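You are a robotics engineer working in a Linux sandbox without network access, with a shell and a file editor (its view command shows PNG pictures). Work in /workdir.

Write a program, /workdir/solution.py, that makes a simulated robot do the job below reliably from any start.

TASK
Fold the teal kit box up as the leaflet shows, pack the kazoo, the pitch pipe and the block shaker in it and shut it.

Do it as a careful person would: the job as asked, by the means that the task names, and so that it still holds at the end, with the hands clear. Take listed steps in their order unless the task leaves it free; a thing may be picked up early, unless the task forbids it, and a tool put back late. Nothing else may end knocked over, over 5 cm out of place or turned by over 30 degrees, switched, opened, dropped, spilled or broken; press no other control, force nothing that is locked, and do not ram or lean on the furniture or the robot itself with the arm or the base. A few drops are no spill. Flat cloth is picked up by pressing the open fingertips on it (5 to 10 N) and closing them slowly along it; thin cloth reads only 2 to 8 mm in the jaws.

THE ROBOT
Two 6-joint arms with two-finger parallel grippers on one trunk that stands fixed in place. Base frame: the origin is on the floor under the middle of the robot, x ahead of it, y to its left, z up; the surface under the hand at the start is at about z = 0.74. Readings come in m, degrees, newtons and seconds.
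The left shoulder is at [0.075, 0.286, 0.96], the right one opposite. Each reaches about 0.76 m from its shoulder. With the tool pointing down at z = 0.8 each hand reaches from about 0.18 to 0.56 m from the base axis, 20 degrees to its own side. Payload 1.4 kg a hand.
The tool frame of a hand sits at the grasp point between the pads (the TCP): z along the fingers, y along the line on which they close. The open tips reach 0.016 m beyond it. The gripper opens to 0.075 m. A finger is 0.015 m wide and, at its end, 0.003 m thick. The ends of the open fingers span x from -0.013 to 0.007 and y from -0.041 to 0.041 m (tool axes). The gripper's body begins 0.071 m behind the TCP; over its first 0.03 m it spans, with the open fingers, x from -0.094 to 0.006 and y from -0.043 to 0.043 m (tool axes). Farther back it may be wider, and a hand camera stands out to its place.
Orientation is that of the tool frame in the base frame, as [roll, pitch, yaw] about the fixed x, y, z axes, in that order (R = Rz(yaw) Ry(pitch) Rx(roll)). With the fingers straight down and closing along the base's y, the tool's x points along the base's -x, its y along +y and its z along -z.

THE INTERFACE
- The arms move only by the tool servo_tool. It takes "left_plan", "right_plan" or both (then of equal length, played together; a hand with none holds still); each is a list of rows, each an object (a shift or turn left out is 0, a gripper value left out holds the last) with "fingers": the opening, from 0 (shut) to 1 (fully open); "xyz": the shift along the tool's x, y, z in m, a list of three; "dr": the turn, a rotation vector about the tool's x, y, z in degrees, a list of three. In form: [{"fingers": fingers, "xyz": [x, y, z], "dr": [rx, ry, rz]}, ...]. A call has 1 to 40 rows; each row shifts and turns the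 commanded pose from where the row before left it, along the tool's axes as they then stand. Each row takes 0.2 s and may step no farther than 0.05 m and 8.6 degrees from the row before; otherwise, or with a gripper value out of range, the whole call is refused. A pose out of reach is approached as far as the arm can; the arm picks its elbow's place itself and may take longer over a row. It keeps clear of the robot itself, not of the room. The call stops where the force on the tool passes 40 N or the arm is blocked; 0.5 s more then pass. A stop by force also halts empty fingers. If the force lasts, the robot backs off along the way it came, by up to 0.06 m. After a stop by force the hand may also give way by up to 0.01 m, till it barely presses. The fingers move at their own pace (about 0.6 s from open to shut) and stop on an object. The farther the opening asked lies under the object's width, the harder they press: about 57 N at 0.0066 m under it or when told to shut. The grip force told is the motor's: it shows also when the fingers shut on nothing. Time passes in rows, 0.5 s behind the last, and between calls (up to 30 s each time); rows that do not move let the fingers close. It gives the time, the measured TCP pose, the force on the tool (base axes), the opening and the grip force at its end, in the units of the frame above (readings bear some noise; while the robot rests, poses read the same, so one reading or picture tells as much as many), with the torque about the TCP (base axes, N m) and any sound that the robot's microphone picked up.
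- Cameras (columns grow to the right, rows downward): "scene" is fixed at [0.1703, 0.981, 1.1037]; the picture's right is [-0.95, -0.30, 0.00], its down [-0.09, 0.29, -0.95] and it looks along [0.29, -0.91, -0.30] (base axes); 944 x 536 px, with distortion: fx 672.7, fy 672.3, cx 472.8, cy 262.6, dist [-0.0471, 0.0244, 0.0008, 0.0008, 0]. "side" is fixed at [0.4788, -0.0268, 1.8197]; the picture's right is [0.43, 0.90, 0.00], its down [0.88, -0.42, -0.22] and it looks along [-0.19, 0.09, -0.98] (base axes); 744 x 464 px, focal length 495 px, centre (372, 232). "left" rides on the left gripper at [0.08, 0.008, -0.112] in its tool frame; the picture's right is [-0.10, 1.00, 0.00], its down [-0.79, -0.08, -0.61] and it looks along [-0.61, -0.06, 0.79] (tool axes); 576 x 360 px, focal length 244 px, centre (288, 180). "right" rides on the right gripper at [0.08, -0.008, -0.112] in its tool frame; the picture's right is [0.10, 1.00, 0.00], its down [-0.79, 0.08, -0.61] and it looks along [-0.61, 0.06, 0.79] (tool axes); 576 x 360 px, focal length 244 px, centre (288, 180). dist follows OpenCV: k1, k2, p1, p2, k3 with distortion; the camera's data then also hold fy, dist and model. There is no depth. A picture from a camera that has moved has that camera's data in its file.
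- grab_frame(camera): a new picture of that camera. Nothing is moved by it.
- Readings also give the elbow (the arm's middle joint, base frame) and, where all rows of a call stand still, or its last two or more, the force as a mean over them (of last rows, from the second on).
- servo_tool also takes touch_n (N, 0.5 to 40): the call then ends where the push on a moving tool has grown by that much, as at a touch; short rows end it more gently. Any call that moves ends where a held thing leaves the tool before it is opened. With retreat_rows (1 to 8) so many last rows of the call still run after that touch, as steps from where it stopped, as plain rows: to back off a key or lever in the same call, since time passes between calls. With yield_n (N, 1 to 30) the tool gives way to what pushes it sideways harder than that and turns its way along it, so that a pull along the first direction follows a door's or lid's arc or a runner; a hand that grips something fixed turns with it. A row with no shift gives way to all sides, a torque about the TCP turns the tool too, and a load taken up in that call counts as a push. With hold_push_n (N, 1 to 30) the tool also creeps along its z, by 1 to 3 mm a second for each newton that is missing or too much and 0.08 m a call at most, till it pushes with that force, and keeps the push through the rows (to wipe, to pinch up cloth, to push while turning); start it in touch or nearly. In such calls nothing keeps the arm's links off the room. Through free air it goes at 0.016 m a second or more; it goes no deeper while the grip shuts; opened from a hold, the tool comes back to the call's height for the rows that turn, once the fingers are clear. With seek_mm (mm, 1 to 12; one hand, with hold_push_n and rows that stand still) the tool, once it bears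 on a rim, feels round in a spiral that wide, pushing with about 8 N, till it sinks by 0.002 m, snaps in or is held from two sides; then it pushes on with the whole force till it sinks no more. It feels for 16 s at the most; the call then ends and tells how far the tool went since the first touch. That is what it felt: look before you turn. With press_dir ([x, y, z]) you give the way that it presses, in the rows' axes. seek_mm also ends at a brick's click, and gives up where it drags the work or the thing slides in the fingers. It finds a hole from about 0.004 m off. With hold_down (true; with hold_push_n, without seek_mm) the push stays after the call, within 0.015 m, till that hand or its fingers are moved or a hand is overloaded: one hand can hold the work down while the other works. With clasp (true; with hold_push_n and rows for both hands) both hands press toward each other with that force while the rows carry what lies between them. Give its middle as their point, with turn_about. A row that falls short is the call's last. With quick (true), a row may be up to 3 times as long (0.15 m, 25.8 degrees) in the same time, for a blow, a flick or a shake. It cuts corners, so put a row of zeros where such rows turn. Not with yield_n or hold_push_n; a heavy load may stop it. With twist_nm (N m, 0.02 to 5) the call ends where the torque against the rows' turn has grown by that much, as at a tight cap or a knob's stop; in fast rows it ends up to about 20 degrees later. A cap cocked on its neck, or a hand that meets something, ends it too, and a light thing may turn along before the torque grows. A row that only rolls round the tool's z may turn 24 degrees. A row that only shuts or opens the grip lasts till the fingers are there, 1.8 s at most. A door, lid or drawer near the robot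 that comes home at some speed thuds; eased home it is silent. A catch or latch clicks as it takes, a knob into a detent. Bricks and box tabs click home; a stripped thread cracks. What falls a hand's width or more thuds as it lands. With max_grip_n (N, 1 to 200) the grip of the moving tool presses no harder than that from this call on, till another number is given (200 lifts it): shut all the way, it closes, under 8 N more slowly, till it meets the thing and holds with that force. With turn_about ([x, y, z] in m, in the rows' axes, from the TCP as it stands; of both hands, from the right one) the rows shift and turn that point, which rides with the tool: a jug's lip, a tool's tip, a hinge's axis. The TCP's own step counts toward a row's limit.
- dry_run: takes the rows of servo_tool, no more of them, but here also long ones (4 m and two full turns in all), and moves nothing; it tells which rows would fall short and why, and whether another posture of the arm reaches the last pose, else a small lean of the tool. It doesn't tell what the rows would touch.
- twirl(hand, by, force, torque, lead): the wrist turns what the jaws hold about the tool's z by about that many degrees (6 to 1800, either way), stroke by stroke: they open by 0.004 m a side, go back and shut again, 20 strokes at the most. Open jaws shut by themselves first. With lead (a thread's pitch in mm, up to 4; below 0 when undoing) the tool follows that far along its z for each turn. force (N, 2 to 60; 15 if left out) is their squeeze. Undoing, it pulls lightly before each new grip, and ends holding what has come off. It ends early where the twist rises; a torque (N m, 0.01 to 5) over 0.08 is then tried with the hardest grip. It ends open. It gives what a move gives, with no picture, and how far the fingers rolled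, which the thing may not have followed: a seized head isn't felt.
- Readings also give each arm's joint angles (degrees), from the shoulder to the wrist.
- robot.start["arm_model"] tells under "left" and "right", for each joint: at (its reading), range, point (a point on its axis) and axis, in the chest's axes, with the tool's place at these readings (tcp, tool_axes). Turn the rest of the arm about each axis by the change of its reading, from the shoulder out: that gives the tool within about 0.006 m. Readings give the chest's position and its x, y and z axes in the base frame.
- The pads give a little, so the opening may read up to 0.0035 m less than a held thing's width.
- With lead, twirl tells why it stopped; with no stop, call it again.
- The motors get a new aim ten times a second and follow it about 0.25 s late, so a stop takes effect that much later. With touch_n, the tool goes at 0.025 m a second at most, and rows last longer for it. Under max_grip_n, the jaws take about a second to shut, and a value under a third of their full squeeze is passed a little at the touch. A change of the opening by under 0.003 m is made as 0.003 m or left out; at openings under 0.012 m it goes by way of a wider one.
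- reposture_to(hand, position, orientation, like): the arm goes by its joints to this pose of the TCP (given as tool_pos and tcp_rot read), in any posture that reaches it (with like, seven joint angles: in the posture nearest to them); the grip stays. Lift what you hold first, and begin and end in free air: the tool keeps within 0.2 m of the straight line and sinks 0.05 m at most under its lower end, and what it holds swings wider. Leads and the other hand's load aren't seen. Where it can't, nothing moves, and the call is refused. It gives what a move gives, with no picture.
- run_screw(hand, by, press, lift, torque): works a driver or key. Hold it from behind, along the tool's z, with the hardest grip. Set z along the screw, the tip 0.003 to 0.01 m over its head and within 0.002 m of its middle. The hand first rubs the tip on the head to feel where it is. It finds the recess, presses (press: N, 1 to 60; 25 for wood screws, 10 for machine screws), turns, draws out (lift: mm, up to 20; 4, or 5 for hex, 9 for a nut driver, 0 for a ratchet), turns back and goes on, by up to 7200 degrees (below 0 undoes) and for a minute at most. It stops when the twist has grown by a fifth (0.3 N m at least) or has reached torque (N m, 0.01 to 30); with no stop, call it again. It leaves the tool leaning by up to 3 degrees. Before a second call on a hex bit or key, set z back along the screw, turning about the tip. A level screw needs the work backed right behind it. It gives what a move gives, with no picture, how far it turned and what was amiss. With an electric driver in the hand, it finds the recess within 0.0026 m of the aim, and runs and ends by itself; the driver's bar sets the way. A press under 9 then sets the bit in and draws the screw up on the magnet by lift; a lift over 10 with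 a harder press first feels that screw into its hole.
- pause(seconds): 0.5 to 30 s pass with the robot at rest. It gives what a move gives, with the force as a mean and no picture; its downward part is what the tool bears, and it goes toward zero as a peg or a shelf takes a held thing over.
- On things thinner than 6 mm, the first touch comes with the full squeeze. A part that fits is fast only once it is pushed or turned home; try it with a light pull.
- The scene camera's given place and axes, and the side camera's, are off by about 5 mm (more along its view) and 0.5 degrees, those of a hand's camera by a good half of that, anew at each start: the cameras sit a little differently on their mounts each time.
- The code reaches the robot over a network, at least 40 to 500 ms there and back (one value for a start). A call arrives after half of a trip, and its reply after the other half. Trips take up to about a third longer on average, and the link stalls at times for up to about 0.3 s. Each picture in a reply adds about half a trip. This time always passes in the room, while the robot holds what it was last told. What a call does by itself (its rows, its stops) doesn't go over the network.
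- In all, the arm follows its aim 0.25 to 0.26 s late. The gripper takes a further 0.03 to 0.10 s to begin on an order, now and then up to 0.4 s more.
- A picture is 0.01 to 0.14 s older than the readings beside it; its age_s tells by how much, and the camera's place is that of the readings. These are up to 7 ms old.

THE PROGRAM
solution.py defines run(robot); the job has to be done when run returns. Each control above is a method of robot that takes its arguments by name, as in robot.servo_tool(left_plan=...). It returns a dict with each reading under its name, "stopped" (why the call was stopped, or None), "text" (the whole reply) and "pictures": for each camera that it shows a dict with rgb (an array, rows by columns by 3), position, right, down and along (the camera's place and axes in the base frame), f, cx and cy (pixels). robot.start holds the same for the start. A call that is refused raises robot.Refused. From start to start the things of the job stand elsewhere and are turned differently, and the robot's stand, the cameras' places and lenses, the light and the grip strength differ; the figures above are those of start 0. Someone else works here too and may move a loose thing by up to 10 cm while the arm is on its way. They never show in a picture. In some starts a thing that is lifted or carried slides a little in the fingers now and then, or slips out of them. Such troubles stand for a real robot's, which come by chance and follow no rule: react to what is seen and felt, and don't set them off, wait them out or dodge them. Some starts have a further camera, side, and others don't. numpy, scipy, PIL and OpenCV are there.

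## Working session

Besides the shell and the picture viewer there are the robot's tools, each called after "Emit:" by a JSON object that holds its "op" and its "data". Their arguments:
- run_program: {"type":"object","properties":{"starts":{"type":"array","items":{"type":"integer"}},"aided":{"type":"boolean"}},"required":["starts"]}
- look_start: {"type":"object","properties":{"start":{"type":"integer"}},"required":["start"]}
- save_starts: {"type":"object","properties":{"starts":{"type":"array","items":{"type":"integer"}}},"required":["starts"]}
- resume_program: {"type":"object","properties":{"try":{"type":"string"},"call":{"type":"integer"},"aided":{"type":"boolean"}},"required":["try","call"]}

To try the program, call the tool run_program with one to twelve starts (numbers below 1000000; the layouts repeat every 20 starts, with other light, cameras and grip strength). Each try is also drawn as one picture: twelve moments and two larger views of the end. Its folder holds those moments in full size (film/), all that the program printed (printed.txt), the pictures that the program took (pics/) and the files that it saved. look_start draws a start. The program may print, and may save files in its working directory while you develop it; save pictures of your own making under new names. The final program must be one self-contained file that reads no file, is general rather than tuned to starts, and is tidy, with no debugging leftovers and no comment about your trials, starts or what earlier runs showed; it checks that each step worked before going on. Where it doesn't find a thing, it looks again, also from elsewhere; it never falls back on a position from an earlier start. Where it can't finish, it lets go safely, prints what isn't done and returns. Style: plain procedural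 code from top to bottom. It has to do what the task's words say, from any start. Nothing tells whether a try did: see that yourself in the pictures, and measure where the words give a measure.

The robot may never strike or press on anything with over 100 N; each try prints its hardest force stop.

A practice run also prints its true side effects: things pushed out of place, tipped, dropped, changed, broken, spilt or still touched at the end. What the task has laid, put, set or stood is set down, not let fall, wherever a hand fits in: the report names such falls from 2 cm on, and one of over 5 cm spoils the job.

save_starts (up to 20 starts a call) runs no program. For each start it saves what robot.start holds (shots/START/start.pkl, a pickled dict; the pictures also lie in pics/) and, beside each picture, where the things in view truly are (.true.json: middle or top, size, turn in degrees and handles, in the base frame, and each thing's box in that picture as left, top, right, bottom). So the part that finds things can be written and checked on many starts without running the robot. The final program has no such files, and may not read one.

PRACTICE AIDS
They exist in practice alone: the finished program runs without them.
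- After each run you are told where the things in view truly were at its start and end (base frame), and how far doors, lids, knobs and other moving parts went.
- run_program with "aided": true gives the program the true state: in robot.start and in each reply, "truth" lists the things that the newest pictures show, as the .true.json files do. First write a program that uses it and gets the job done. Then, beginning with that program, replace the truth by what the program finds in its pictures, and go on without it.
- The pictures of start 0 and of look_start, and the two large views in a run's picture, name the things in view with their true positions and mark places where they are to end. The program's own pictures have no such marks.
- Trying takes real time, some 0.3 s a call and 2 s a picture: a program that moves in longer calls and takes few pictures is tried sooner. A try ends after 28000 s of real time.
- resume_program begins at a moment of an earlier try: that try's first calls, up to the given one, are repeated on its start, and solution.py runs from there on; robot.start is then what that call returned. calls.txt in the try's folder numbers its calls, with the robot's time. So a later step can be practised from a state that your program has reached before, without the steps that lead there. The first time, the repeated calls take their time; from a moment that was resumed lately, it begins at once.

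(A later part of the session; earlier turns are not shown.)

```bash
cd /workdir && ls && wc -l src/*.py && cat src/a_core.py
```

```text
build.sh
cal1.py
cal2.py
cases.py
dev0.py
ed.py
exp.py
exp043.py
exp046.py
exp051.py
exp052.py
exp056.py
exp059.py
exp063.py
exp069.py
exp071.py
exp072.py
exp080.py
exp081.py
exp082.py
exp083.py
exp093.py
exp094.py
exp095.py
exp096.py
exp097.py
findbox.py
fits.py
hand1.py
kin.py
kin0.py
lag.py
last.sh
lay.py
ll.sh
mont.py
my
off.py
pics
pin.py
reach.py
rect.py
rmap.py
runs
shots
sm.sh
solution.py
spots.py
spots2.py
src
start0
t2.sh
tab.py
tab2.py
tab3.py
tips.py
top.py
tr.sh
vis0.py
  387 src/a_core.py
  338 src/b_vis.py
  184 src/c_find.py
  398 src/d_fold.py
  274 src/e_pack.py
   71 src/f_main.py
  129 src/z_dev.py
 1781 total
import re
from itertools import product

import cv2
import numpy as np
from scipy.ndimage import map_coordinates
from scipy.spatial.transform import Rotation

HANDS = ('left', 'right')
MM = 0.001
TABLE_Z = 0.74
JOINTS = [0, 1, 3, 4, 5, 6]                               # the six real joints among the seven readings
FRICTION_LAG = np.array([0.25, 0.8, 0.35, 0.25, 0.4, 0.35])  # degrees by which a moving joint trails its aim
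STIFFNESS = np.array([70, 68, 70, 16, 10, 10.0])          # N m per radian by which a joint is held off its aim
SAG = np.array([0, 0.05, 0.1, 0.25, 0.03, 0])             # degrees of unread give per N m of weight
TIP = np.array([0, 0, 0.018])                             # fingertip in the tool frame
ROOT = np.array([-0.087, 0, -0.057])                      # corner of the fingers' broad roots
HAND_CORNERS = [np.array(corner) * MM for corner in product((-94, 100), (-50, 50), (-90, -200))]  # from the fingertips
UP = np.array([0, 0, 1.0])
NO_PUSH = np.zeros(3)
WORK_X, FRONT_Y, LID_Y = 365, 100, 40                     # mm: where the box is slid to fold its front, and then its lid

# What the program knows. est holds, per hand, six joint offsets (degrees) and the camera's
# shift (mm) and turn (degrees) on its mount, and then the box's x, y (mm) and yaw (degrees).
S = {}
CAL = {'left': slice(0, 12), 'right': slice(12, 24)}
BOX = slice(24, 27)


class Failed(Exception):
    """A step could not be done."""


class Slipped(Failed):
    """A move ended because the fingers lost touch with what was between them."""


# ---------------------------------------------------------------- geometry

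def turn(v):
    """Rotation matrix of a rotation vector given in degrees."""
    return cv2.Rodrigues(np.radians(np.asarray(v, float)))[0]


def turn_of(R):
    """Rotation vector, in degrees, of a rotation matrix."""
    return Rotation.from_matrix(R).as_rotvec(degrees=True)


def unit(v):
    v = np.asarray(v, float)
    return v / np.linalg.norm(v)


def aim(yaw, lean=(0, 0)):
    """Tool orientation: fingers down, camera looking towards yaw, then turned about x and y by lean."""
    return turn([lean[0], lean[1], 0]) @ turn([0, 0, yaw]) @ np.diag([-1.0, 1, -1])


def box_frame(est=None):
    """Origin (middle of the box's floor, on the table) and axes of the box; its +y points to the lid."""
    x, y, yaw = (S['est'] if est is None else est)[BOX]
    return np.array([x * MM, y * MM, TABLE_Z]), turn([0, 0, yaw])


def at(xyz, R, fingers=None, push=(0, 0, 0)):
    """A waypoint from the fingertips' place (mm), orientation, opening (mm) and push (N) in the box's frame."""
    origin, axes = box_frame()
    return origin + axes @ np.asarray(xyz, float) * MM, axes @ R, fingers, axes @ push


# ---------------------------------------------------------------- arms

def load_arm(start, hand):
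    model = start['arm_model'][hand]
    chest, axes = np.array(start['chest position']), np.array(start['chest axes']).T
    return {'at': np.array(model['at'])[JOINTS], 'range': np.array(model['range'])[JOINTS],
            'point': np.array(model['point'])[JOINTS] @ axes.T + chest,
            'axis': np.array([axes @ unit(model['axis'][j]) for j in JOINTS]),
            'tcp': axes @ model['tcp'] + chest,
            'R': Rotation.from_matrix(axes @ np.array(model['tool_axes']).T).as_matrix()}


def forward(hand, q):
    """TCP position and orientation, and the joints' points and axes, at the joint angles q."""
    arm = S['arm'][hand]
    R, t, points, axes = np.eye(3), np.zeros(3), [], []
    for point, axis, angle in zip(arm['point'], arm['axis'], q - arm['at']):
        points.append(R @ point + t)
        axes.append(R @ axis)
        Q = turn(axis * angle)
        t, R = R @ (point - Q @ point) + t, R @ Q
    return R @ arm['tcp'] + t, R @ arm['R'], np.array(points), np.array(axes)


def inverse(hand, p, R, q, limits=None):
    """Joint angles near q for a TCP pose, and by how much (m) they miss it."""
    limits = S['arm'][hand]['range'] + [-2, 2] if limits is None else limits
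    q = np.array(q, float)
    for _ in range(40):
        here, axes_here, points, axes = forward(hand, q)
        miss = np.r_[p - here, 0.1 * np.radians(turn_of(R @ axes_here.T))]
        if np.linalg.norm(miss) < 2e-5:
            break
        J = np.r_[np.cross(axes, here - points).T, 0.1 * axes.T]
        step = np.degrees(np.linalg.solve(J.T @ J + 1e-5 * np.eye(6), J.T @ miss))
        q = np.clip(q + step * min(1, 15 / (abs(step).max() + 1e-9)), limits[:, 0], limits[:, 1])
    return q, np.linalg.norm(miss)


def offsets(hand, q, est=None):
    """True joint angles less the read ones: a fixed part and the give under the arm's weight."""
    p, R, points, axes = forward(hand, q)
    weights = [((points[1] + points[2]) / 2, 13, 2), ((points[2] + points[3]) / 2, 10, 3),
               (points[4], 5, 4), (p + R @ [-0.044, 0, -0.12], 10, 6)]
    torque = np.zeros(6)
    for where, newtons, joints in weights:
        arms = where - points[:joints]
        torque[:joints] += newtons * (arms[:, 0] * axes[:joints, 1] - arms[:, 1] * axes[:joints, 0])
    return (S['est'] if est is None else est)[CAL[hand]][:6] + SAG * torque


def read_pose(hand):
    reply = S['reply']
    return (np.array(reply[hand + '_tool_pos']),
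            Rotation.from_euler('xyz', reply[hand + '_tcp_rot'], degrees=True).as_matrix())


def read_joints(hand):
    return inverse(hand, *read_pose(hand), np.array(S['reply'][hand + '_joint angles'])[JOINTS])[0]


def tip_pose(hand):
    """Where the fingertips truly are, in the base frame."""
    q = read_joints(hand)
    p, R = forward(hand, q + offsets(hand, q))[:2]
    return p + R @ TIP, R


def tip_in_box(hand):
    origin, axes = box_frame()
    return (tip_pose(hand)[0] - origin) @ axes / MM


def gap_of(hand):
    return S['reply'][hand + '_finger_gap'] / MM


def joints_for(hand, p, R, q):
    """The joint readings at which the fingertips truly have this pose."""
    shift = offsets(hand, q)
    true, miss = inverse(hand, p - R @ TIP, R, q + shift, S['arm'][hand]['range'] + shift[:, None] + [1.5, -1.5])
    return true - offsets(hand, true), miss


def take_up(hand):
    """Start counting the hand's commands from where it stands."""
    q = read_joints(hand)
    S['hand'][hand] = {'command': read_pose(hand), 'goal': tip_pose(hand), 'push': NO_PUSH, 'q': q,
                       'lead': np.zeros(6), 'travels': 0}


def resync(hand, gain):
    """In free air, take this share of the joints' error for an error in where the command lies; tell it as joint angles."""
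    state = S['hand'][hand]
    aimed = state['q'] + FRICTION_LAG * state['lead'] + gain * (read_joints(hand) - state['q'])
    state['command'] = forward(hand, aimed)[:2]
    return aimed


def begin(robot):
    S.update(robot=robot, reply=robot.start, hand={}, est=np.zeros(27), angles={}, landing={}, clicks=0, items={},
             loose=None, mounted=[], arm={hand: load_arm(robot.start, hand) for hand in HANDS}, bearing=dict.fromkeys(HANDS, TIP),
             **{'taken from': None})
    spread = [1.0, 1.5, 1.8, 2.2, 2.2, 3.5, 3, 3, 3, 0.3, 0.3, 0.3]
    S['cov'] = np.diag(np.square(spread + spread + [30, 30, 8.0]))
    for hand in HANDS:
        take_up(hand)


def row_to(hand, q, fingers):
    """The row that takes the hand's command to the joint angles q."""
    state = S['hand'][hand]
    p0, R0 = state['command']
    p, R = forward(hand, q)[:2]
    row = {'xyz': (R0.T @ (p - p0)).tolist(), 'dr': turn_of(R0.T @ R).tolist()}
    if fingers is not None:
        row['fingers'] = float(np.clip(fingers / 75, 0, 1))
    state['command'] = p, R
    return row


def step_to(hand, q, fingers, push):
    """The row to the joint angles q, with each joint aimed ahead by what friction and the push hold it back."""
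    state = S['hand'][hand]
    p, R, points, axes = forward(hand, q + offsets(hand, q))
    give = np.degrees(np.cross(axes, p + R @ S['bearing'][hand] - points) @ push / STIFFNESS)
    state['lead'] = np.clip(state['lead'] + (q - state['q']) / 0.2, -1, 1)
    state.update(q=q, goal=(p + R @ TIP, R), push=push)
    return row_to(hand, q + FRICTION_LAG * state['lead'] + give, fingers)


def solve(hand, poses):
    """Joint angles and openings along these fingertip poses."""
    q, path = S['hand'][hand]['q'], []
    for p, R, fingers, push in poses:
        q, miss = joints_for(hand, p, R, q)
        if miss > 0.004:
            raise Failed(f'the {hand} hand cannot reach {p.round(3).tolist()}')
        path.append((q, fingers, push))
    return path


def play(paths, grip=None):
    """Send joint paths of equal length, 40 rows to a call."""
    for first in range(0, len(next(iter(paths.values()))), 40):
        send({hand: [step_to(hand, *row) for row in path[first:first + 40]] for hand, path in paths.items()}, grip)


def travel(hand, *waypoints):
    """Go through free air by the joints."""
    q0, path = S['hand'][hand]['q'], []
    for q, fingers, push in solve(hand, waypoints):
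        n = int(np.ceil(max(np.linalg.norm((q - q0) * [1.2, 1.2, 1, 0, 0, 0]) / 3.5, abs(q - q0).sum() / 8, abs(q - q0).max() / 5.5, 0.1)))
        path += [(q0 + (q - q0) * i / n, fingers, push) for i in range(1, n + 1)]
        q0 = q
    play({hand: path})
    S['hand'][hand]['travels'] += 1
    resync(hand, max(0.2, 1 / S['hand'][hand]['travels']))


def move(step=30, angle=6, rest=0, grip=None, **paths):
    """Move one hand or both together through waypoints (position, orientation, opening in mm or None)."""
    legs = max(len(path) for path in paths.values())
    last = {hand: (*S['hand'][hand]['goal'], S['hand'][hand]['push']) for hand in paths}
    poses = {hand: [] for hand in paths}
    for k in range(legs):
        ends = {hand: path[min(k, len(path) - 1)] for hand, path in paths.items()}
        turns = {hand: turn_of(last[hand][1].T @ ends[hand][1]) for hand in paths}
        n = int(np.ceil(max(max(np.linalg.norm(ends[hand][0] - last[hand][0]) / MM / step,
                                np.linalg.norm(turns[hand]) / angle,
                                np.linalg.norm(ends[hand][3] - last[hand][2]) / 3, 0.1) for hand in paths)))
        for hand, (p, R, fingers, push) in ends.items():
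            p0, R0, push0 = last[hand]
            poses[hand] += [(p0 + (p - p0) * s, R0 @ turn(turns[hand] * s), fingers, push0 + (push - push0) * s)
                            for s in np.arange(1, n + 1) / n]
            last[hand] = p, R, push
    play({hand: solve(hand, poses[hand] + poses[hand][-1:] * rest) for hand in paths}, grip)


def insist(hand, waypoints, **how):
    """Move through waypoints, and go on where the fingers only lose touch for a moment with the springy card."""
    for waypoint in waypoints:
        for _ in range(4):
            try:
                move(**how, **{hand: [waypoint]})
                break
            except Slipped:
                pass


def listen(reply):
    """Keep a call's readings, and count the clicks that it heard."""
    S['reply'] = reply
    S['clicks'] += sum(line.count('click') for line in reply['text'].splitlines() if 'heard' in line)
    return reply


def send(rows, grip=None):
    """Make one call. A stop also takes the push off a hand that holds the box, so that is put on again."""
    limit = {} if grip is None else {'max_grip_n': grip}
    try:
        reply = listen(S['robot'].servo_tool(**{hand + '_plan': plan for hand, plan in rows.items()}, **limit))
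        shortfalls = [float(metres) for metres in re.findall(r'short by ([\d.]+) m', reply['text'])]
        stop, trouble = reply['stopped'], max(shortfalls, default=0) > 0.012 and 'out of reach'
        for hand in rows if shortfalls else ():
            S['hand'][hand]['travels'] = 0
    except S['robot'].Refused as why:
        stop, trouble = None, why
    if stop or trouble:
        pushes = {hand: S['hand'][hand]['push'] for hand in HANDS if stop and hand not in rows and holds(hand)}
        for hand in HANDS if stop else rows:
            take_up(hand)
        for hand, push in pushes.items():
            move(**{hand: [(*S['hand'][hand]['goal'], None, push)]})
        raise (Slipped if stop and 'left the tool' in stop else Failed)(f'a move was cut short ({stop or trouble})')


def wait(seconds):
    listen(S['robot'].pause(seconds=seconds))


def settle(hand):
    """In free air, trim the command till the fingertips stand as near their goal as the sticking joints allow."""
    state = S['hand'][hand]
    for _ in range(3):
        if np.linalg.norm(tip_pose(hand)[0] - state['goal'][0]) < 2.5 * MM:
            break
        error, aimed = state['q'] - read_joints(hand), resync(hand, 0.6)
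        state['lead'] = np.where(abs(error) > 0.35, np.sign(error), state['lead'])
        change = state['q'] + FRICTION_LAG * state['lead'] - aimed
        send({hand: [row_to(hand, aimed + share * change, None) for share in (0.3, 0.6, 0.85, 1)]})


def close_on(hand, newtons):
    """Shut the fingers with this force, and tell the opening (mm) at which they stop."""
    for _ in range(3):
        before = gap_of(hand)
        try:
            send({hand: [{'fingers': 0}]}, newtons)
        except Slipped:
            continue
        if abs(gap_of(hand) - before) < 0.5:
            break
    return gap_of(hand)


def outward(hand, p):
    """The level direction from the arm's base to a place."""
    return unit([*(p - S['arm'][hand]['point'][0])[:2], 0])


def clears_trunk(hand, p, R):
    """Whether the hand keeps clear of the robot's own body in this pose; near it, the robot is asked."""
    if min((p + R @ corner)[0] for corner in HAND_CORNERS) > 0.24:
        return True
    state = S['hand'][hand]
    command, q = state['command'], joints_for(hand, p - [0.01, 0, 0.004], R, state['q'])[0]
    rows = [row_to(hand, state['q'] + (q - state['q']) * i / 9, 75) for i in range(1, 10)]
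    state['command'] = command
    return not re.search(r'short: row [\d, ]*9', S['robot'].dry_run(**{hand + '_plan': rows})['text'])


def reaches(hand, p, R):
    """Whether the arm takes this pose with room to spare, neither stretched nor cramped."""
    wrist = p - 0.2 * R[:, 2] - S['arm'][hand]['point'][0]
    return (np.linalg.norm(wrist[:2]) > 0.22
            and joints_for(hand, p + 0.012 * outward(hand, p), R, S['hand'][hand]['q'])[1] < 0.0005
            and clears_trunk(hand, p, R))


def leant(hand, places, R):
    """The orientation R, leant to or from the arm's base as little as lets it reach all these places."""
    across = np.cross(outward(hand, np.mean(places, 0)), UP)
    for lean in sorted(range(-44, 70, 4), key=abs):
        if all(reaches(hand, p, turn(across * lean) @ R) for p in places):
            return turn(across * lean) @ R
    raise Failed(f'the {hand} hand cannot reach {places[0].round(3).tolist()}')


def tipped(hand, waypoints):
    """The least turn, about the line on which the fingers close, that brings these waypoints within reach."""
    for degrees in (0, -5, 5, -10, 10, -15, 15, -20, 20, -25, -30):
        if all(reaches(hand, p, R @ turn([0, degrees, 0])) for p, R, *_ in waypoints):
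            return turn([0, degrees, 0])
    raise Failed(f'the {hand} hand cannot reach {waypoints[0][0].round(3).tolist()}')


def lift(hand, height=75, fingers=None):
    """Take the push off and go straight up till the fingertips are at least this high."""
    p, R = S['hand'][hand]['goal']
    above = np.r_[p[:2], max(p[2], TABLE_Z + height * MM)]
    insist(hand, [(p, R, fingers, NO_PUSH)], grip=200, rest=0 if fingers is None else 2)
    S['bearing'][hand] = TIP
    insist(hand, [(above, leant(hand, [above], R), fingers, NO_PUSH)], step=15)


def park(hand):
    """Take a hand up and out to its own side."""
    side = 1 if hand == 'left' else -1
    if S['hand'][hand]['goal'][0][2] < TABLE_Z + 0.07:
        lift(hand, 90)
    travel(hand, (np.array([0.32, side * 0.42, 0.98]), aim(side * 15, (0, -10)), 0, NO_PUSH))


def holds(hand):
    return S['hand'][hand]['push'][2] < -5


def hold_down(hand, xyz, R, newtons=13):
    """Press the shut fingertips on a spot of the box, and leave them there."""
    places = [at(np.add(xyz, (0, 0, z)), R)[0] for z in (75, 10, 0)]
    R = leant(hand, places, at(xyz, R)[1])
    travel(hand, (places[0], R, 0, NO_PUSH))
    move(step=15, **{hand: [(places[1], R, 0, NO_PUSH)]})
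    settle(hand)
    move(step=3, **{hand: [(places[2], R, 0, -push * UP) for push in (0, 1.5, 3, 3, 4.5, newtons)]})
```

```bash
cd /workdir && cat src/d_fold.py
```

```text
# ---------------------------------------------------------------- folding

FOLD_X = -48         # mm along the front wall at which the right hand folds the inner wall over
ROLL = 34            # degrees by which the hand rolls about its inner fingertip in a pinch
# Flaps that the left hand raises from the table: its yaw, and the middle of the flap's free edge.
FLAPS = {'far side': (-90, (126.6, 0)), 'near side': (-90, (-126.6, 0)), 'inner wall': (0, (-15, -180.8)),
         'far wing': (-90, (113.5, 226)), 'near wing': (-90, (-113.5, 226)), 'lid flap': (0, (0, 331.2))}
# Ears: the hand that sweeps them round, and its yaw.
EARS = {'near front ear': ('right', -45), 'far front ear': ('right', -60),
        'near back ear': ('left', 50), 'far back ear': ('left', 65)}


def slide_once(goal, spots):
    """Press a fingertip of each hand on its spot of the card, and slide the box towards goal (x, y, yaw)."""
    first = S['est'][BOX].copy()

    def tip(hand, share, height=0):
        origin, axes = box_frame(np.r_[np.zeros(24), first + share * (goal - first)])
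        return origin + axes @ [*spots[hand], 1 + height] * MM

    leans = {hand: leant(hand, [tip(hand, share, height) for share in (0, 1) for height in (0, 75)], R)
             for hand, R in (('left', aim(0, (-12, 0))), ('right', aim(20, (25, 0))))}
    for hand in HANDS:
        travel(hand, (tip(hand, 0, 75), leans[hand], 0, NO_PUSH))
    move(step=20, **{hand: [(tip(hand, 0, 12), leans[hand], 0, NO_PUSH)] for hand in HANDS})
    move(step=3, **{hand: [(tip(hand, 0), leans[hand], 0, -push * UP) for push in (0, 1.5, 3, 3, 6)] for hand in HANDS})
    landed = {hand: (tip_pose(hand)[0] - tip(hand, 0)) * [1, 1, 0] for hand in HANDS}
    ways = {hand: unit(tip(hand, 1) - tip(hand, 0)) for hand in HANDS}
    move(step=5, rest=2, **{hand: [(tip(hand, share) + landed[hand], leans[hand], 0, 3 * ways[hand] - 6 * UP)
                                   for share in np.linspace(0, 1, 5)] for hand in HANDS})
    for _ in range(3):
        lags = {hand: (tip(hand, 1) + landed[hand] + 0.004 * ways[hand] - tip_pose(hand)[0]) * [1, 1, 0] for hand in HANDS}
        if max(lags[hand] @ ways[hand] for hand in HANDS) < 0.0025:
            break
        move(step=2, rest=1, **{hand: [(S['hand'][hand]['goal'][0] + np.clip(lags[hand], -0.008, 0.008), leans[hand], 0,
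                                        S['hand'][hand]['push'])] for hand in HANDS})
    ends = {hand: np.r_[tip_pose(hand)[0][:2], tip(hand, 1)[2]] for hand in HANDS}
    move(step=12, **{hand: [(ends[hand] + height * MM * UP, leans[hand], 0, -push * UP)
                            for height, push in ((0, 6), (0, 0), (75, 0))] for hand in HANDS})
    S['est'][BOX] = first + 0.95 * (goal - first)
    box_may_have_moved(5 + 0.1 * np.linalg.norm((goal - first)[:2]), 3)


def slide_box(goal, left, right):
    """Slide the box till it stands near goal (x, y, yaw), with the hands on the card's middle line at these y."""
    for slack in (1, 1, 1.3, 1.6, 2, 2):
        look_over_box()
        if (abs(goal - S['est'][BOX]) < slack * np.array([7, 18, 3.5])).all():
            return
        x = np.clip(330 - min(goal[0], S['est'][BOX][0]), -20, 45)
        slide_once(np.array(goal, float), {'left': (max(x, 10), left), 'right': (x, right)})
        park('right')
    raise Failed('the box does not slide to where it can be folded')


def pinch(name, inside, top):
    """One stroke that pins the card with one fingertip, so far inside a crease, and bends the flap towards top degrees.

    The outer pad takes the flap's edge and the hand rolls about the inner fingertip. Each stroke leaves the flap
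    steeper; once its edge slides up the pad, closing the fingers lays it over. The card sets while it is held.
    """
    hand, (yaw, middle) = 'left', FLAPS[name]
    axis = np.array([*PANELS[name][2], 0.0])
    inward = np.cross(axis, UP)
    depth = (np.array([*PANELS[name][1], 0]) - [*middle, 0]) @ inward
    hinge = np.array([*middle, 2.0]) + depth * inward
    edge = on_panel(name, (*middle, 0))
    outside, high = max(0, (hinge - edge) @ inward), edge[2]
    flat = high < 16
    inside = min(inside, 29, 71 - depth) if flat else min(inside, 67 - outside)
    squeeze, weight, shove = (21, 24, 6) if flat else (8, 20, 2)   # a fresh crease is stiff
    wide = min(75, inside + outside + 9 + high / 5)
    cos = np.cos(np.radians(ROLL))
    R = aim(yaw) @ tipped(hand, [at(hinge + (inside - wide / 2) * inward + z * UP, aim(yaw)) for z in (0, 70)])

    def pose(roll, gap, order, push=weight, z=0, side=0):
        Q = turn(axis * roll)
        pin = hinge + (inside + S['landing'].get(name, 0)) * inward + (z + 7 * abs(R[2, 0])) * UP
        return at(pin - Q @ inward * gap / 2, Q @ R, order, side * inward - push * UP)

    def go(*poses, **how):
        move(**how, **{hand: poses})

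    def pinned():
        closing = box_frame()[1].T @ tip_pose(hand)[1][:, 1]
        return (tip_in_box(hand) - hinge) @ inward + abs(closing @ inward) * gap_of(hand) / 2

    def gap_at(degrees):
        if degrees < 90 + ROLL:
            return (pinned() - 2.5) * cos + depth * np.cos(np.radians(degrees - ROLL))
        slope = np.radians(176 - degrees)
        return ((pinned() - 2.5) * np.sin(slope) - CARD / 2 * np.cos(slope)) / np.sin(slope + np.radians(ROLL))

    go(pose(-2, wide, wide, 0, high + 20), pose(-2, wide, wide, 0, 7), step=15, grip=200)
    for again in (True, False):
        settle(hand)
        go(*(pose(-2, wide, wide, push, -1) for push in (0, 1.5, 3, 4.5)), pose(-2, wide, wide, 15), step=3)
        miss = inside - pinned()
        if not again or abs(miss) < 3.5:
            break
        lifted = [pose(-2, wide, wide, 0), pose(-2, wide, wide, 0, 7)]
        S['landing'][name] = np.clip(S['landing'].get(name, 0) + 0.7 * miss, -7, 7)
        go(*lifted, pose(-2, wide, wide, 0, 7), step=3)
    steep = inside * cos + depth * np.cos(np.radians(min(top - ROLL, 60)))
    steep = min(steep, 0.95 * depth) if flat else steep
    go(pose(-2, max(steep, inside + outside), steep, weight - 3), step=2.5, grip=squeeze, rest=4)
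    rolls = np.r_[np.arange(-1.2, 10, 0.8), np.arange(10, ROLL + 0.1, 1.5)] if flat else np.arange(1, ROLL + 0.1, 3)
    gaps = inside * np.cos(np.radians(rolls)) + np.sqrt(np.maximum(0, depth ** 2 - (high + inside * np.sin(np.radians(rolls))) ** 2))
    go(*(pose(roll, max(steep, gap), steep, side=shove) for roll, gap in zip(rolls, gaps)), rest=3)
    if gap_of(hand) < steep + 2 and not flat and top > 100:
        upright = gap_at(min(top, 115))
        go(pose(ROLL, upright, upright, side=2), step=1, rest=4)
        if gap_of(hand) < upright + 3 and top > 115 and pinned() > inside - 7:
            go(pose(ROLL, gap_at(top), None, side=2), step=2)
            send({hand: [{'fingers': gap_at(top) / 75}] + [{}] * 6}, 13)
        wait(6)
    wait(7)
    go(*(pose(ROLL, gap, gap, 12) for gap in np.linspace(gap_of(hand), wide, 6)[1:]),
       pose(ROLL, wide, wide, 0), pose(ROLL, wide, wide, 0, 15), pose(0, wide, wide, 0, 70), step=8, grip=200)
    box_may_have_moved(*((4, 1) if holds('right') else (12, 3)))


def raise_flap(name, inside, top, enough):
    """Pinch a flap till it stays at this angle by itself."""
    (yaw, (x, y)), first = FLAPS[name], S['est'][BOX].copy()
    view = (0.6 * x, y) if yaw else (x, y - 55 * np.sign(y))
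    for _ in range(12):
        look('left', at((*view, 80), aim(yaw)), name)
        if angle(name) >= enough:
            return
        if (abs(S['est'][BOX] - first) > [25, 40, 9]).any():
            raise Failed('the box has slid from its place')
        try:
            pinch(name, inside, top)
        except Slipped:
            lift('left', 70, 75)
            box_may_have_moved(8, 3)
    raise Failed(f'the {name} does not stay up')


def sweep_ear(name, past):
    """Sweep an ear round with the shut fingers, well past its place, and keep it there till it sets."""
    hand, yaw = EARS[name]
    across, along = np.sign(np.mean(PANELS[name][3], 0))
    radius = np.ptp(np.array(PANELS[name][3])[:, 1]) - 19

    def spot(degrees, clear=0, above=0):
        point = (across * (81.5 + 18), PANELS[name][1][1] + along * radius, -8 - clear)
        return at(on_panel(name, point, {**S['angles'], name: degrees}) + above * UP, aim(yaw))[0]

    start = min(angle(name), 75)
    R = leant(hand, [spot(start, 22, 50), spot(90), spot(140)], at((0, 0, 0), aim(yaw))[1])
    travel(hand, (spot(start, 22, 50), R, 0, NO_PUSH))
    move(step=10, **{hand: [(spot(start, 22), R, 0, NO_PUSH)]})
    move(step=6, **{hand: [(spot(degrees), R, 0, NO_PUSH) for degrees in np.linspace(start, past, 15)]})
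    wait(12)
    move(step=10, **{hand: [(p, R, 0, NO_PUSH) for p in [*map(spot, (140, 125, 110, 95, 80)), spot(72, 5)]]})
    lift(hand)


def look_at_ears(names):
    """Measure a pair of ears from the middle line of the box."""
    if EARS[names[0]][0] == 'left':
        look('left', at((0, 100, 110), aim(-80, (-10, 0))), *names)
    else:
        look('right', at((0, -100, 110), aim(85, (15, 0))), *names)


def fold_ears(names, enough):
    """Sweep these ears till each stays in by itself; the other hand has to hold the box."""
    for past in (156, 162, 168):
        for name in names:
            if angle(name) < enough:
                sweep_ear(name, past)
                S['angles'][name] = 80
        look_at_ears(names)
        if min(angle(name) for name in names) >= enough:
            break
    if min(angle(name) for name in names) < enough - 12:
        raise Failed('an ear does not stay in')


def leant_away(hand):
    """An orientation for looking at the box that keeps clear of the other hand."""
    return aim(0, (-10 if hand == 'left' else 15, 0))


def pull_front_wall():
    """Take the inner wall by its faces, pull the front wall upright by it, and keep it so till the crease sets."""
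    def pose(wall, bent, gap=0, depth=30, push=(0, 0)):
        folded = {'front wall': wall, 'wall top': 0.15 * bent, 'inner wall': 0.85 * bent}
        return at(on_panel('inner wall', (-15, -180.8 + depth, 0), folded), aim(0, (90 - wall - bent, 0)), gap, (0, *push))

    wall, bent = angle('front wall'), angle('wall top', 'inner wall')
    travel('right', pose(wall, bent, 45, -25))
    move(step=10, grip=200, right=[pose(wall, bent, 45)])
    settle('right')
    if not 0.7 < close_on('right', 30) < 8:
        raise Failed('the fingers missed the inner wall')
    move(step=5, right=[pose(wall + (90 - wall) * s, bent * (1 - s), push=(5 * s, 3 - 2 * s)) for s in np.linspace(0.125, 1, 8)])
    wait(8)
    S['angles'].update({'front wall': 48, 'wall top': 15, 'inner wall': 25})
    move(step=8, right=[pose(70, 20), pose(52, 38), pose(52, 38, 45), pose(52, 38, 45), pose(52, 38, 45, -20)])


def hold_side():
    """Take the far side by its faces with the left hand, which sets it upright, and press the box down by it."""
    def pose(gap, z=12):
        return at((77.5 + max(gap, 8) / 2, 38, z), R, gap)

    R = aim(-90, (-34, 0))
    R = R @ tipped('left', [pose(36, z) for z in (12, 80)])
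    travel('left', pose(36, 80))
    move(step=15, grip=200, left=[pose(36, 48)])
    settle('left')
    move(step=8, left=[pose(gap) for gap in (36, 30, 24, 18, 13, 8)])
    if not 0.7 < close_on('left', 35) < 6:
        raise Failed("the fingers missed the box's side")
    move(left=[at((81.5, 38, 12), R, None, (0, 0, -10))])


def release_side():
    p, R = S['hand']['left']['goal']
    insist('left', [(p, R, 24, NO_PUSH), (p - 0.1 * R[:, 2] + 0.015 * UP, R, 24, NO_PUSH)], step=15, rest=2, grip=200)
    park('left')


def roll_inner_wall():
    """Push the inner wall over the ears with one fingertip, and squeeze it against the front wall.

    The two walls form a wedge between the fingertips, and the hand leans by half its angle so that they don't slip off.
    """
    def by_inner(y, z, lean, gap, push=0):
        R = aim(0, (lean, 0))
        return at(np.array([FOLD_X, y, z]) - R[:, 1] * gap / 2, R, gap, (0, 0, -push))

    def by_outer(lean, gap, push):
        R = aim(0, (lean, 0))
        return at(np.array([FOLD_X, -88, 15]) + R[:, 1] * gap / 2, R, gap, (0, 0, -push))

    move(step=12, grip=200, right=[by_inner(-148, 112, 22, 56), by_inner(-143, 72, 26, 56)])
    move(step=5, angle=3, right=[by_inner(-115, 73, 33, 62), by_inner(-90, 81, 42, 68), by_inner(-70, 77, 46, 70)])
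    insist('right', [by_inner(-58, 66, 45, 64, 2), by_inner(-54, 53, 42, 56, 4), by_inner(-53, 47, 40, 52, 6)], step=4, angle=3)
    insist('right', [by_outer(*wedge) for wedge in ((34, 42, 6), (24, 32, 6), (12, 21, 4), (0, 15, 0))],
           step=2, angle=2, rest=1, grip=25)
    if gap_of('right') > 19 or tip_in_box('right')[2] > 32:
        raise Failed('the inner wall does not fold down over the ears')


def press_tabs_home():
    """Tilt the hand along the folded wall till the fingers' roots bear on its top, and press the tabs into their slots.

    The fingertips in turn squeeze, which brings the tabs over the slots, and ease off, which lets the inner wall sink.
    """
    def pose(z, push, gap=None):
        return at((FOLD_X, -82, z), aim(0, (0, 22)), gap, (0, 0, -push))

    insist('right', [pose(18, 0)], step=2, angle=3, rest=1)
    S['bearing']['right'] = ROOT
    insist('right', [pose(14, 3), pose(14, 8)], step=2, rest=1)
    for push in (13, 17, 20, 22, 23, 23):
        if S['clicks'] < 2:
            insist('right', [pose(14, push)], rest=1)
            close_on('right', 20)
            insist('right', [pose(14, push, 12.5)], rest=3)
    if S['clicks'] < 2:
        raise Failed("the inner wall's tabs do not click into their slots")


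def slide_for_front(margin):
    """Slide the blank to where both hands work well at its front, and at least so far (mm) from the leaflet."""
    slide_box((min(WORK_X, S['room'] - margin), FRONT_Y, 0), 115, -115)


def raise_sides():
    for name, margin in (('far side', 152), ('near side', 128)):
        if angle(name) < 72:
            slide_for_front(margin)
            hold_down('right', (0, -140, 2), aim(0, (30, 0)))
            raise_flap(name, 30, 133, 72)
            park('right')


def crease_inner_wall():
    """Bend the inner wall up, as a handle for the front wall.

    At first the fingertip pins the narrow wall top, whose own crease has to stay stiff to carry the wall over the ears.
    """
    for stroke, enough in (((6, 90), 10), ((34, 135), 60)):
        if angle('inner wall') < enough:
            slide_for_front(135)
            raise_flap('inner wall', *stroke, enough)


def fold_front_ears():
    look_over_box()
    hold_down('left', (0, 120, 2), aim(-10, (-15, 0)))
    fold_ears(['near front ear', 'far front ear'], 74)
    park('left')


def fold_back_ears():
    """Fold the back ears in, and set the near side up again, which sweeping its ears has pushed outwards."""
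    look('right', at((0, -110, 110), leant_away('right')))
    hold_down('right', (0, -115, 2), aim(0, (20, 0)))
    fold_ears(['near back ear', 'far back ear'], 66)
    places = [at((x, 20, z), aim(0))[0] for x, z in ((-112, 85), (-112, 36), (-88, 36))]
    R = leant('left', places, at((0, 0, 0), aim(-90))[1])
    travel('left', (places[0], R, 0, NO_PUSH))
    move(step=6, left=[(places[k], R, 0, NO_PUSH) for k in (1, 2, 2, 2, 1, 0)])
    park('right')
    look('left', at((0, 40, 110), aim(-90)), 'near side', 'far side')


def slide_for_lid(x, margin, yaw):
    """Slide the box to where its front wall and its lid are both in good reach, at least so far (mm) from the leaflet."""
    slide_box((min(x, S['room'] - margin), LID_Y, yaw), 245, -15)


def raise_front_wall():
    if angle('front wall') < 35:
        slide_for_lid(360, 120, 0)
        park('left')
        look('right', at((-15, -160, 100), leant_away('right')), 'inner wall')
        hold_side()
        pull_front_wall()


def lock_front_wall():
    """Roll the inner wall over the ears, and press till both tabs click into their slots."""
    if S['clicks'] < 2:
        if not holds('left'):
            look('right', at((-15, -160, 120), leant_away('right')), 'front wall', 'inner wall')
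            hold_side()
        roll_inner_wall()
        if S['clicks'] < 2:
            press_tabs_home()
        lift('right', 100, 30)
        park('right')
        release_side()
    S['angles'].update({'front wall': 89.5, 'wall top': 81.5, 'inner wall': 97.5, 'near side': 89, 'far side': 89,
                        'near front ear': 90, 'far front ear': 90})


def raise_wings_and_flap():
    for name, place, stroke, enough in (('far wing', (360, 140, 0), (34, 158), 86),
                                        ('near wing', (378, 108, -2), (34, 158), 86),
                                        ('lid flap', (378, 108, -2), (30, 115), 52)):
        if angle(name) < enough:
            slide_for_lid(*place)
            hold_down('right', (0, 0, 3), aim(0, (30, 0)))
            raise_flap(name, *stroke, enough)
            park('right')


def hold_front_wall():
    hold_down('right', (0, -81, 47), aim(0, (40, 0)))


def square_back_ears():
    """With the sides locked upright, bend the back ears in till they let the back wall come up."""
    names = ['near back ear', 'far back ear']
    look_at_ears(names)
    if min(angle(name) for name in names) < 86:
        hold_front_wall()
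        fold_ears(names, 86)


def raise_back_wall():
    """Take the lid by its flap and swing it upright, drawn straight with the back wall so that only their crease bends."""
    def pose(wall, gap=0, depth=9, pull=0, flap=None):
        flap = bent - wall / 2 if flap is None else flap
        way = np.array([0, np.cos(np.radians(wall)), np.sin(np.radians(wall))])
        return at(on_panel('lid flap', (0, 295.2 + depth, 0), {'back wall': wall, 'lid flap': flap}) + pull * way,
                  turn([wall + flap - 90, 0, 0]) @ aim(0, (0, -min(35, 15 + wall / 3))), gap, pull * way)

    for _ in range(3):
        look('left', at((0, 250, 150), aim(0)), 'back wall', 'lid flap')
        start, bent = max(0, angle('back wall')), max(angle('lid flap'), 60)
        if start > 28:
            S['angles']['lid flap'] = 49
            lift('right', 90)
            return
        lift('right', 75)
        hold_down('right', (0, -20, 3), aim(0, (30, 0)), 14)
        travel('left', pose(start, 50, 60))
        move(step=10, left=[pose(start, 50)])
        settle('left')
        if close_on('left', 25) < 0.7:
            raise Failed("the fingers missed the lid's flap")
        move(step=6, angle=3, left=[pose(wall, pull=min(1.5, wall / 10)) for wall in np.linspace(start + 5, 90, 10)])
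        wait(12)
        move(step=8, left=[pose(wall, pull=1) for wall in (80, 70, 60, 50)] + [pose(45, flap=50)]
             + [pose(45, 45, flap=50)] * 3 + [pose(45, 45, 60, flap=50)])
        S['angles']['back wall'] = 40
    raise Failed('the back wall does not stay up')
```

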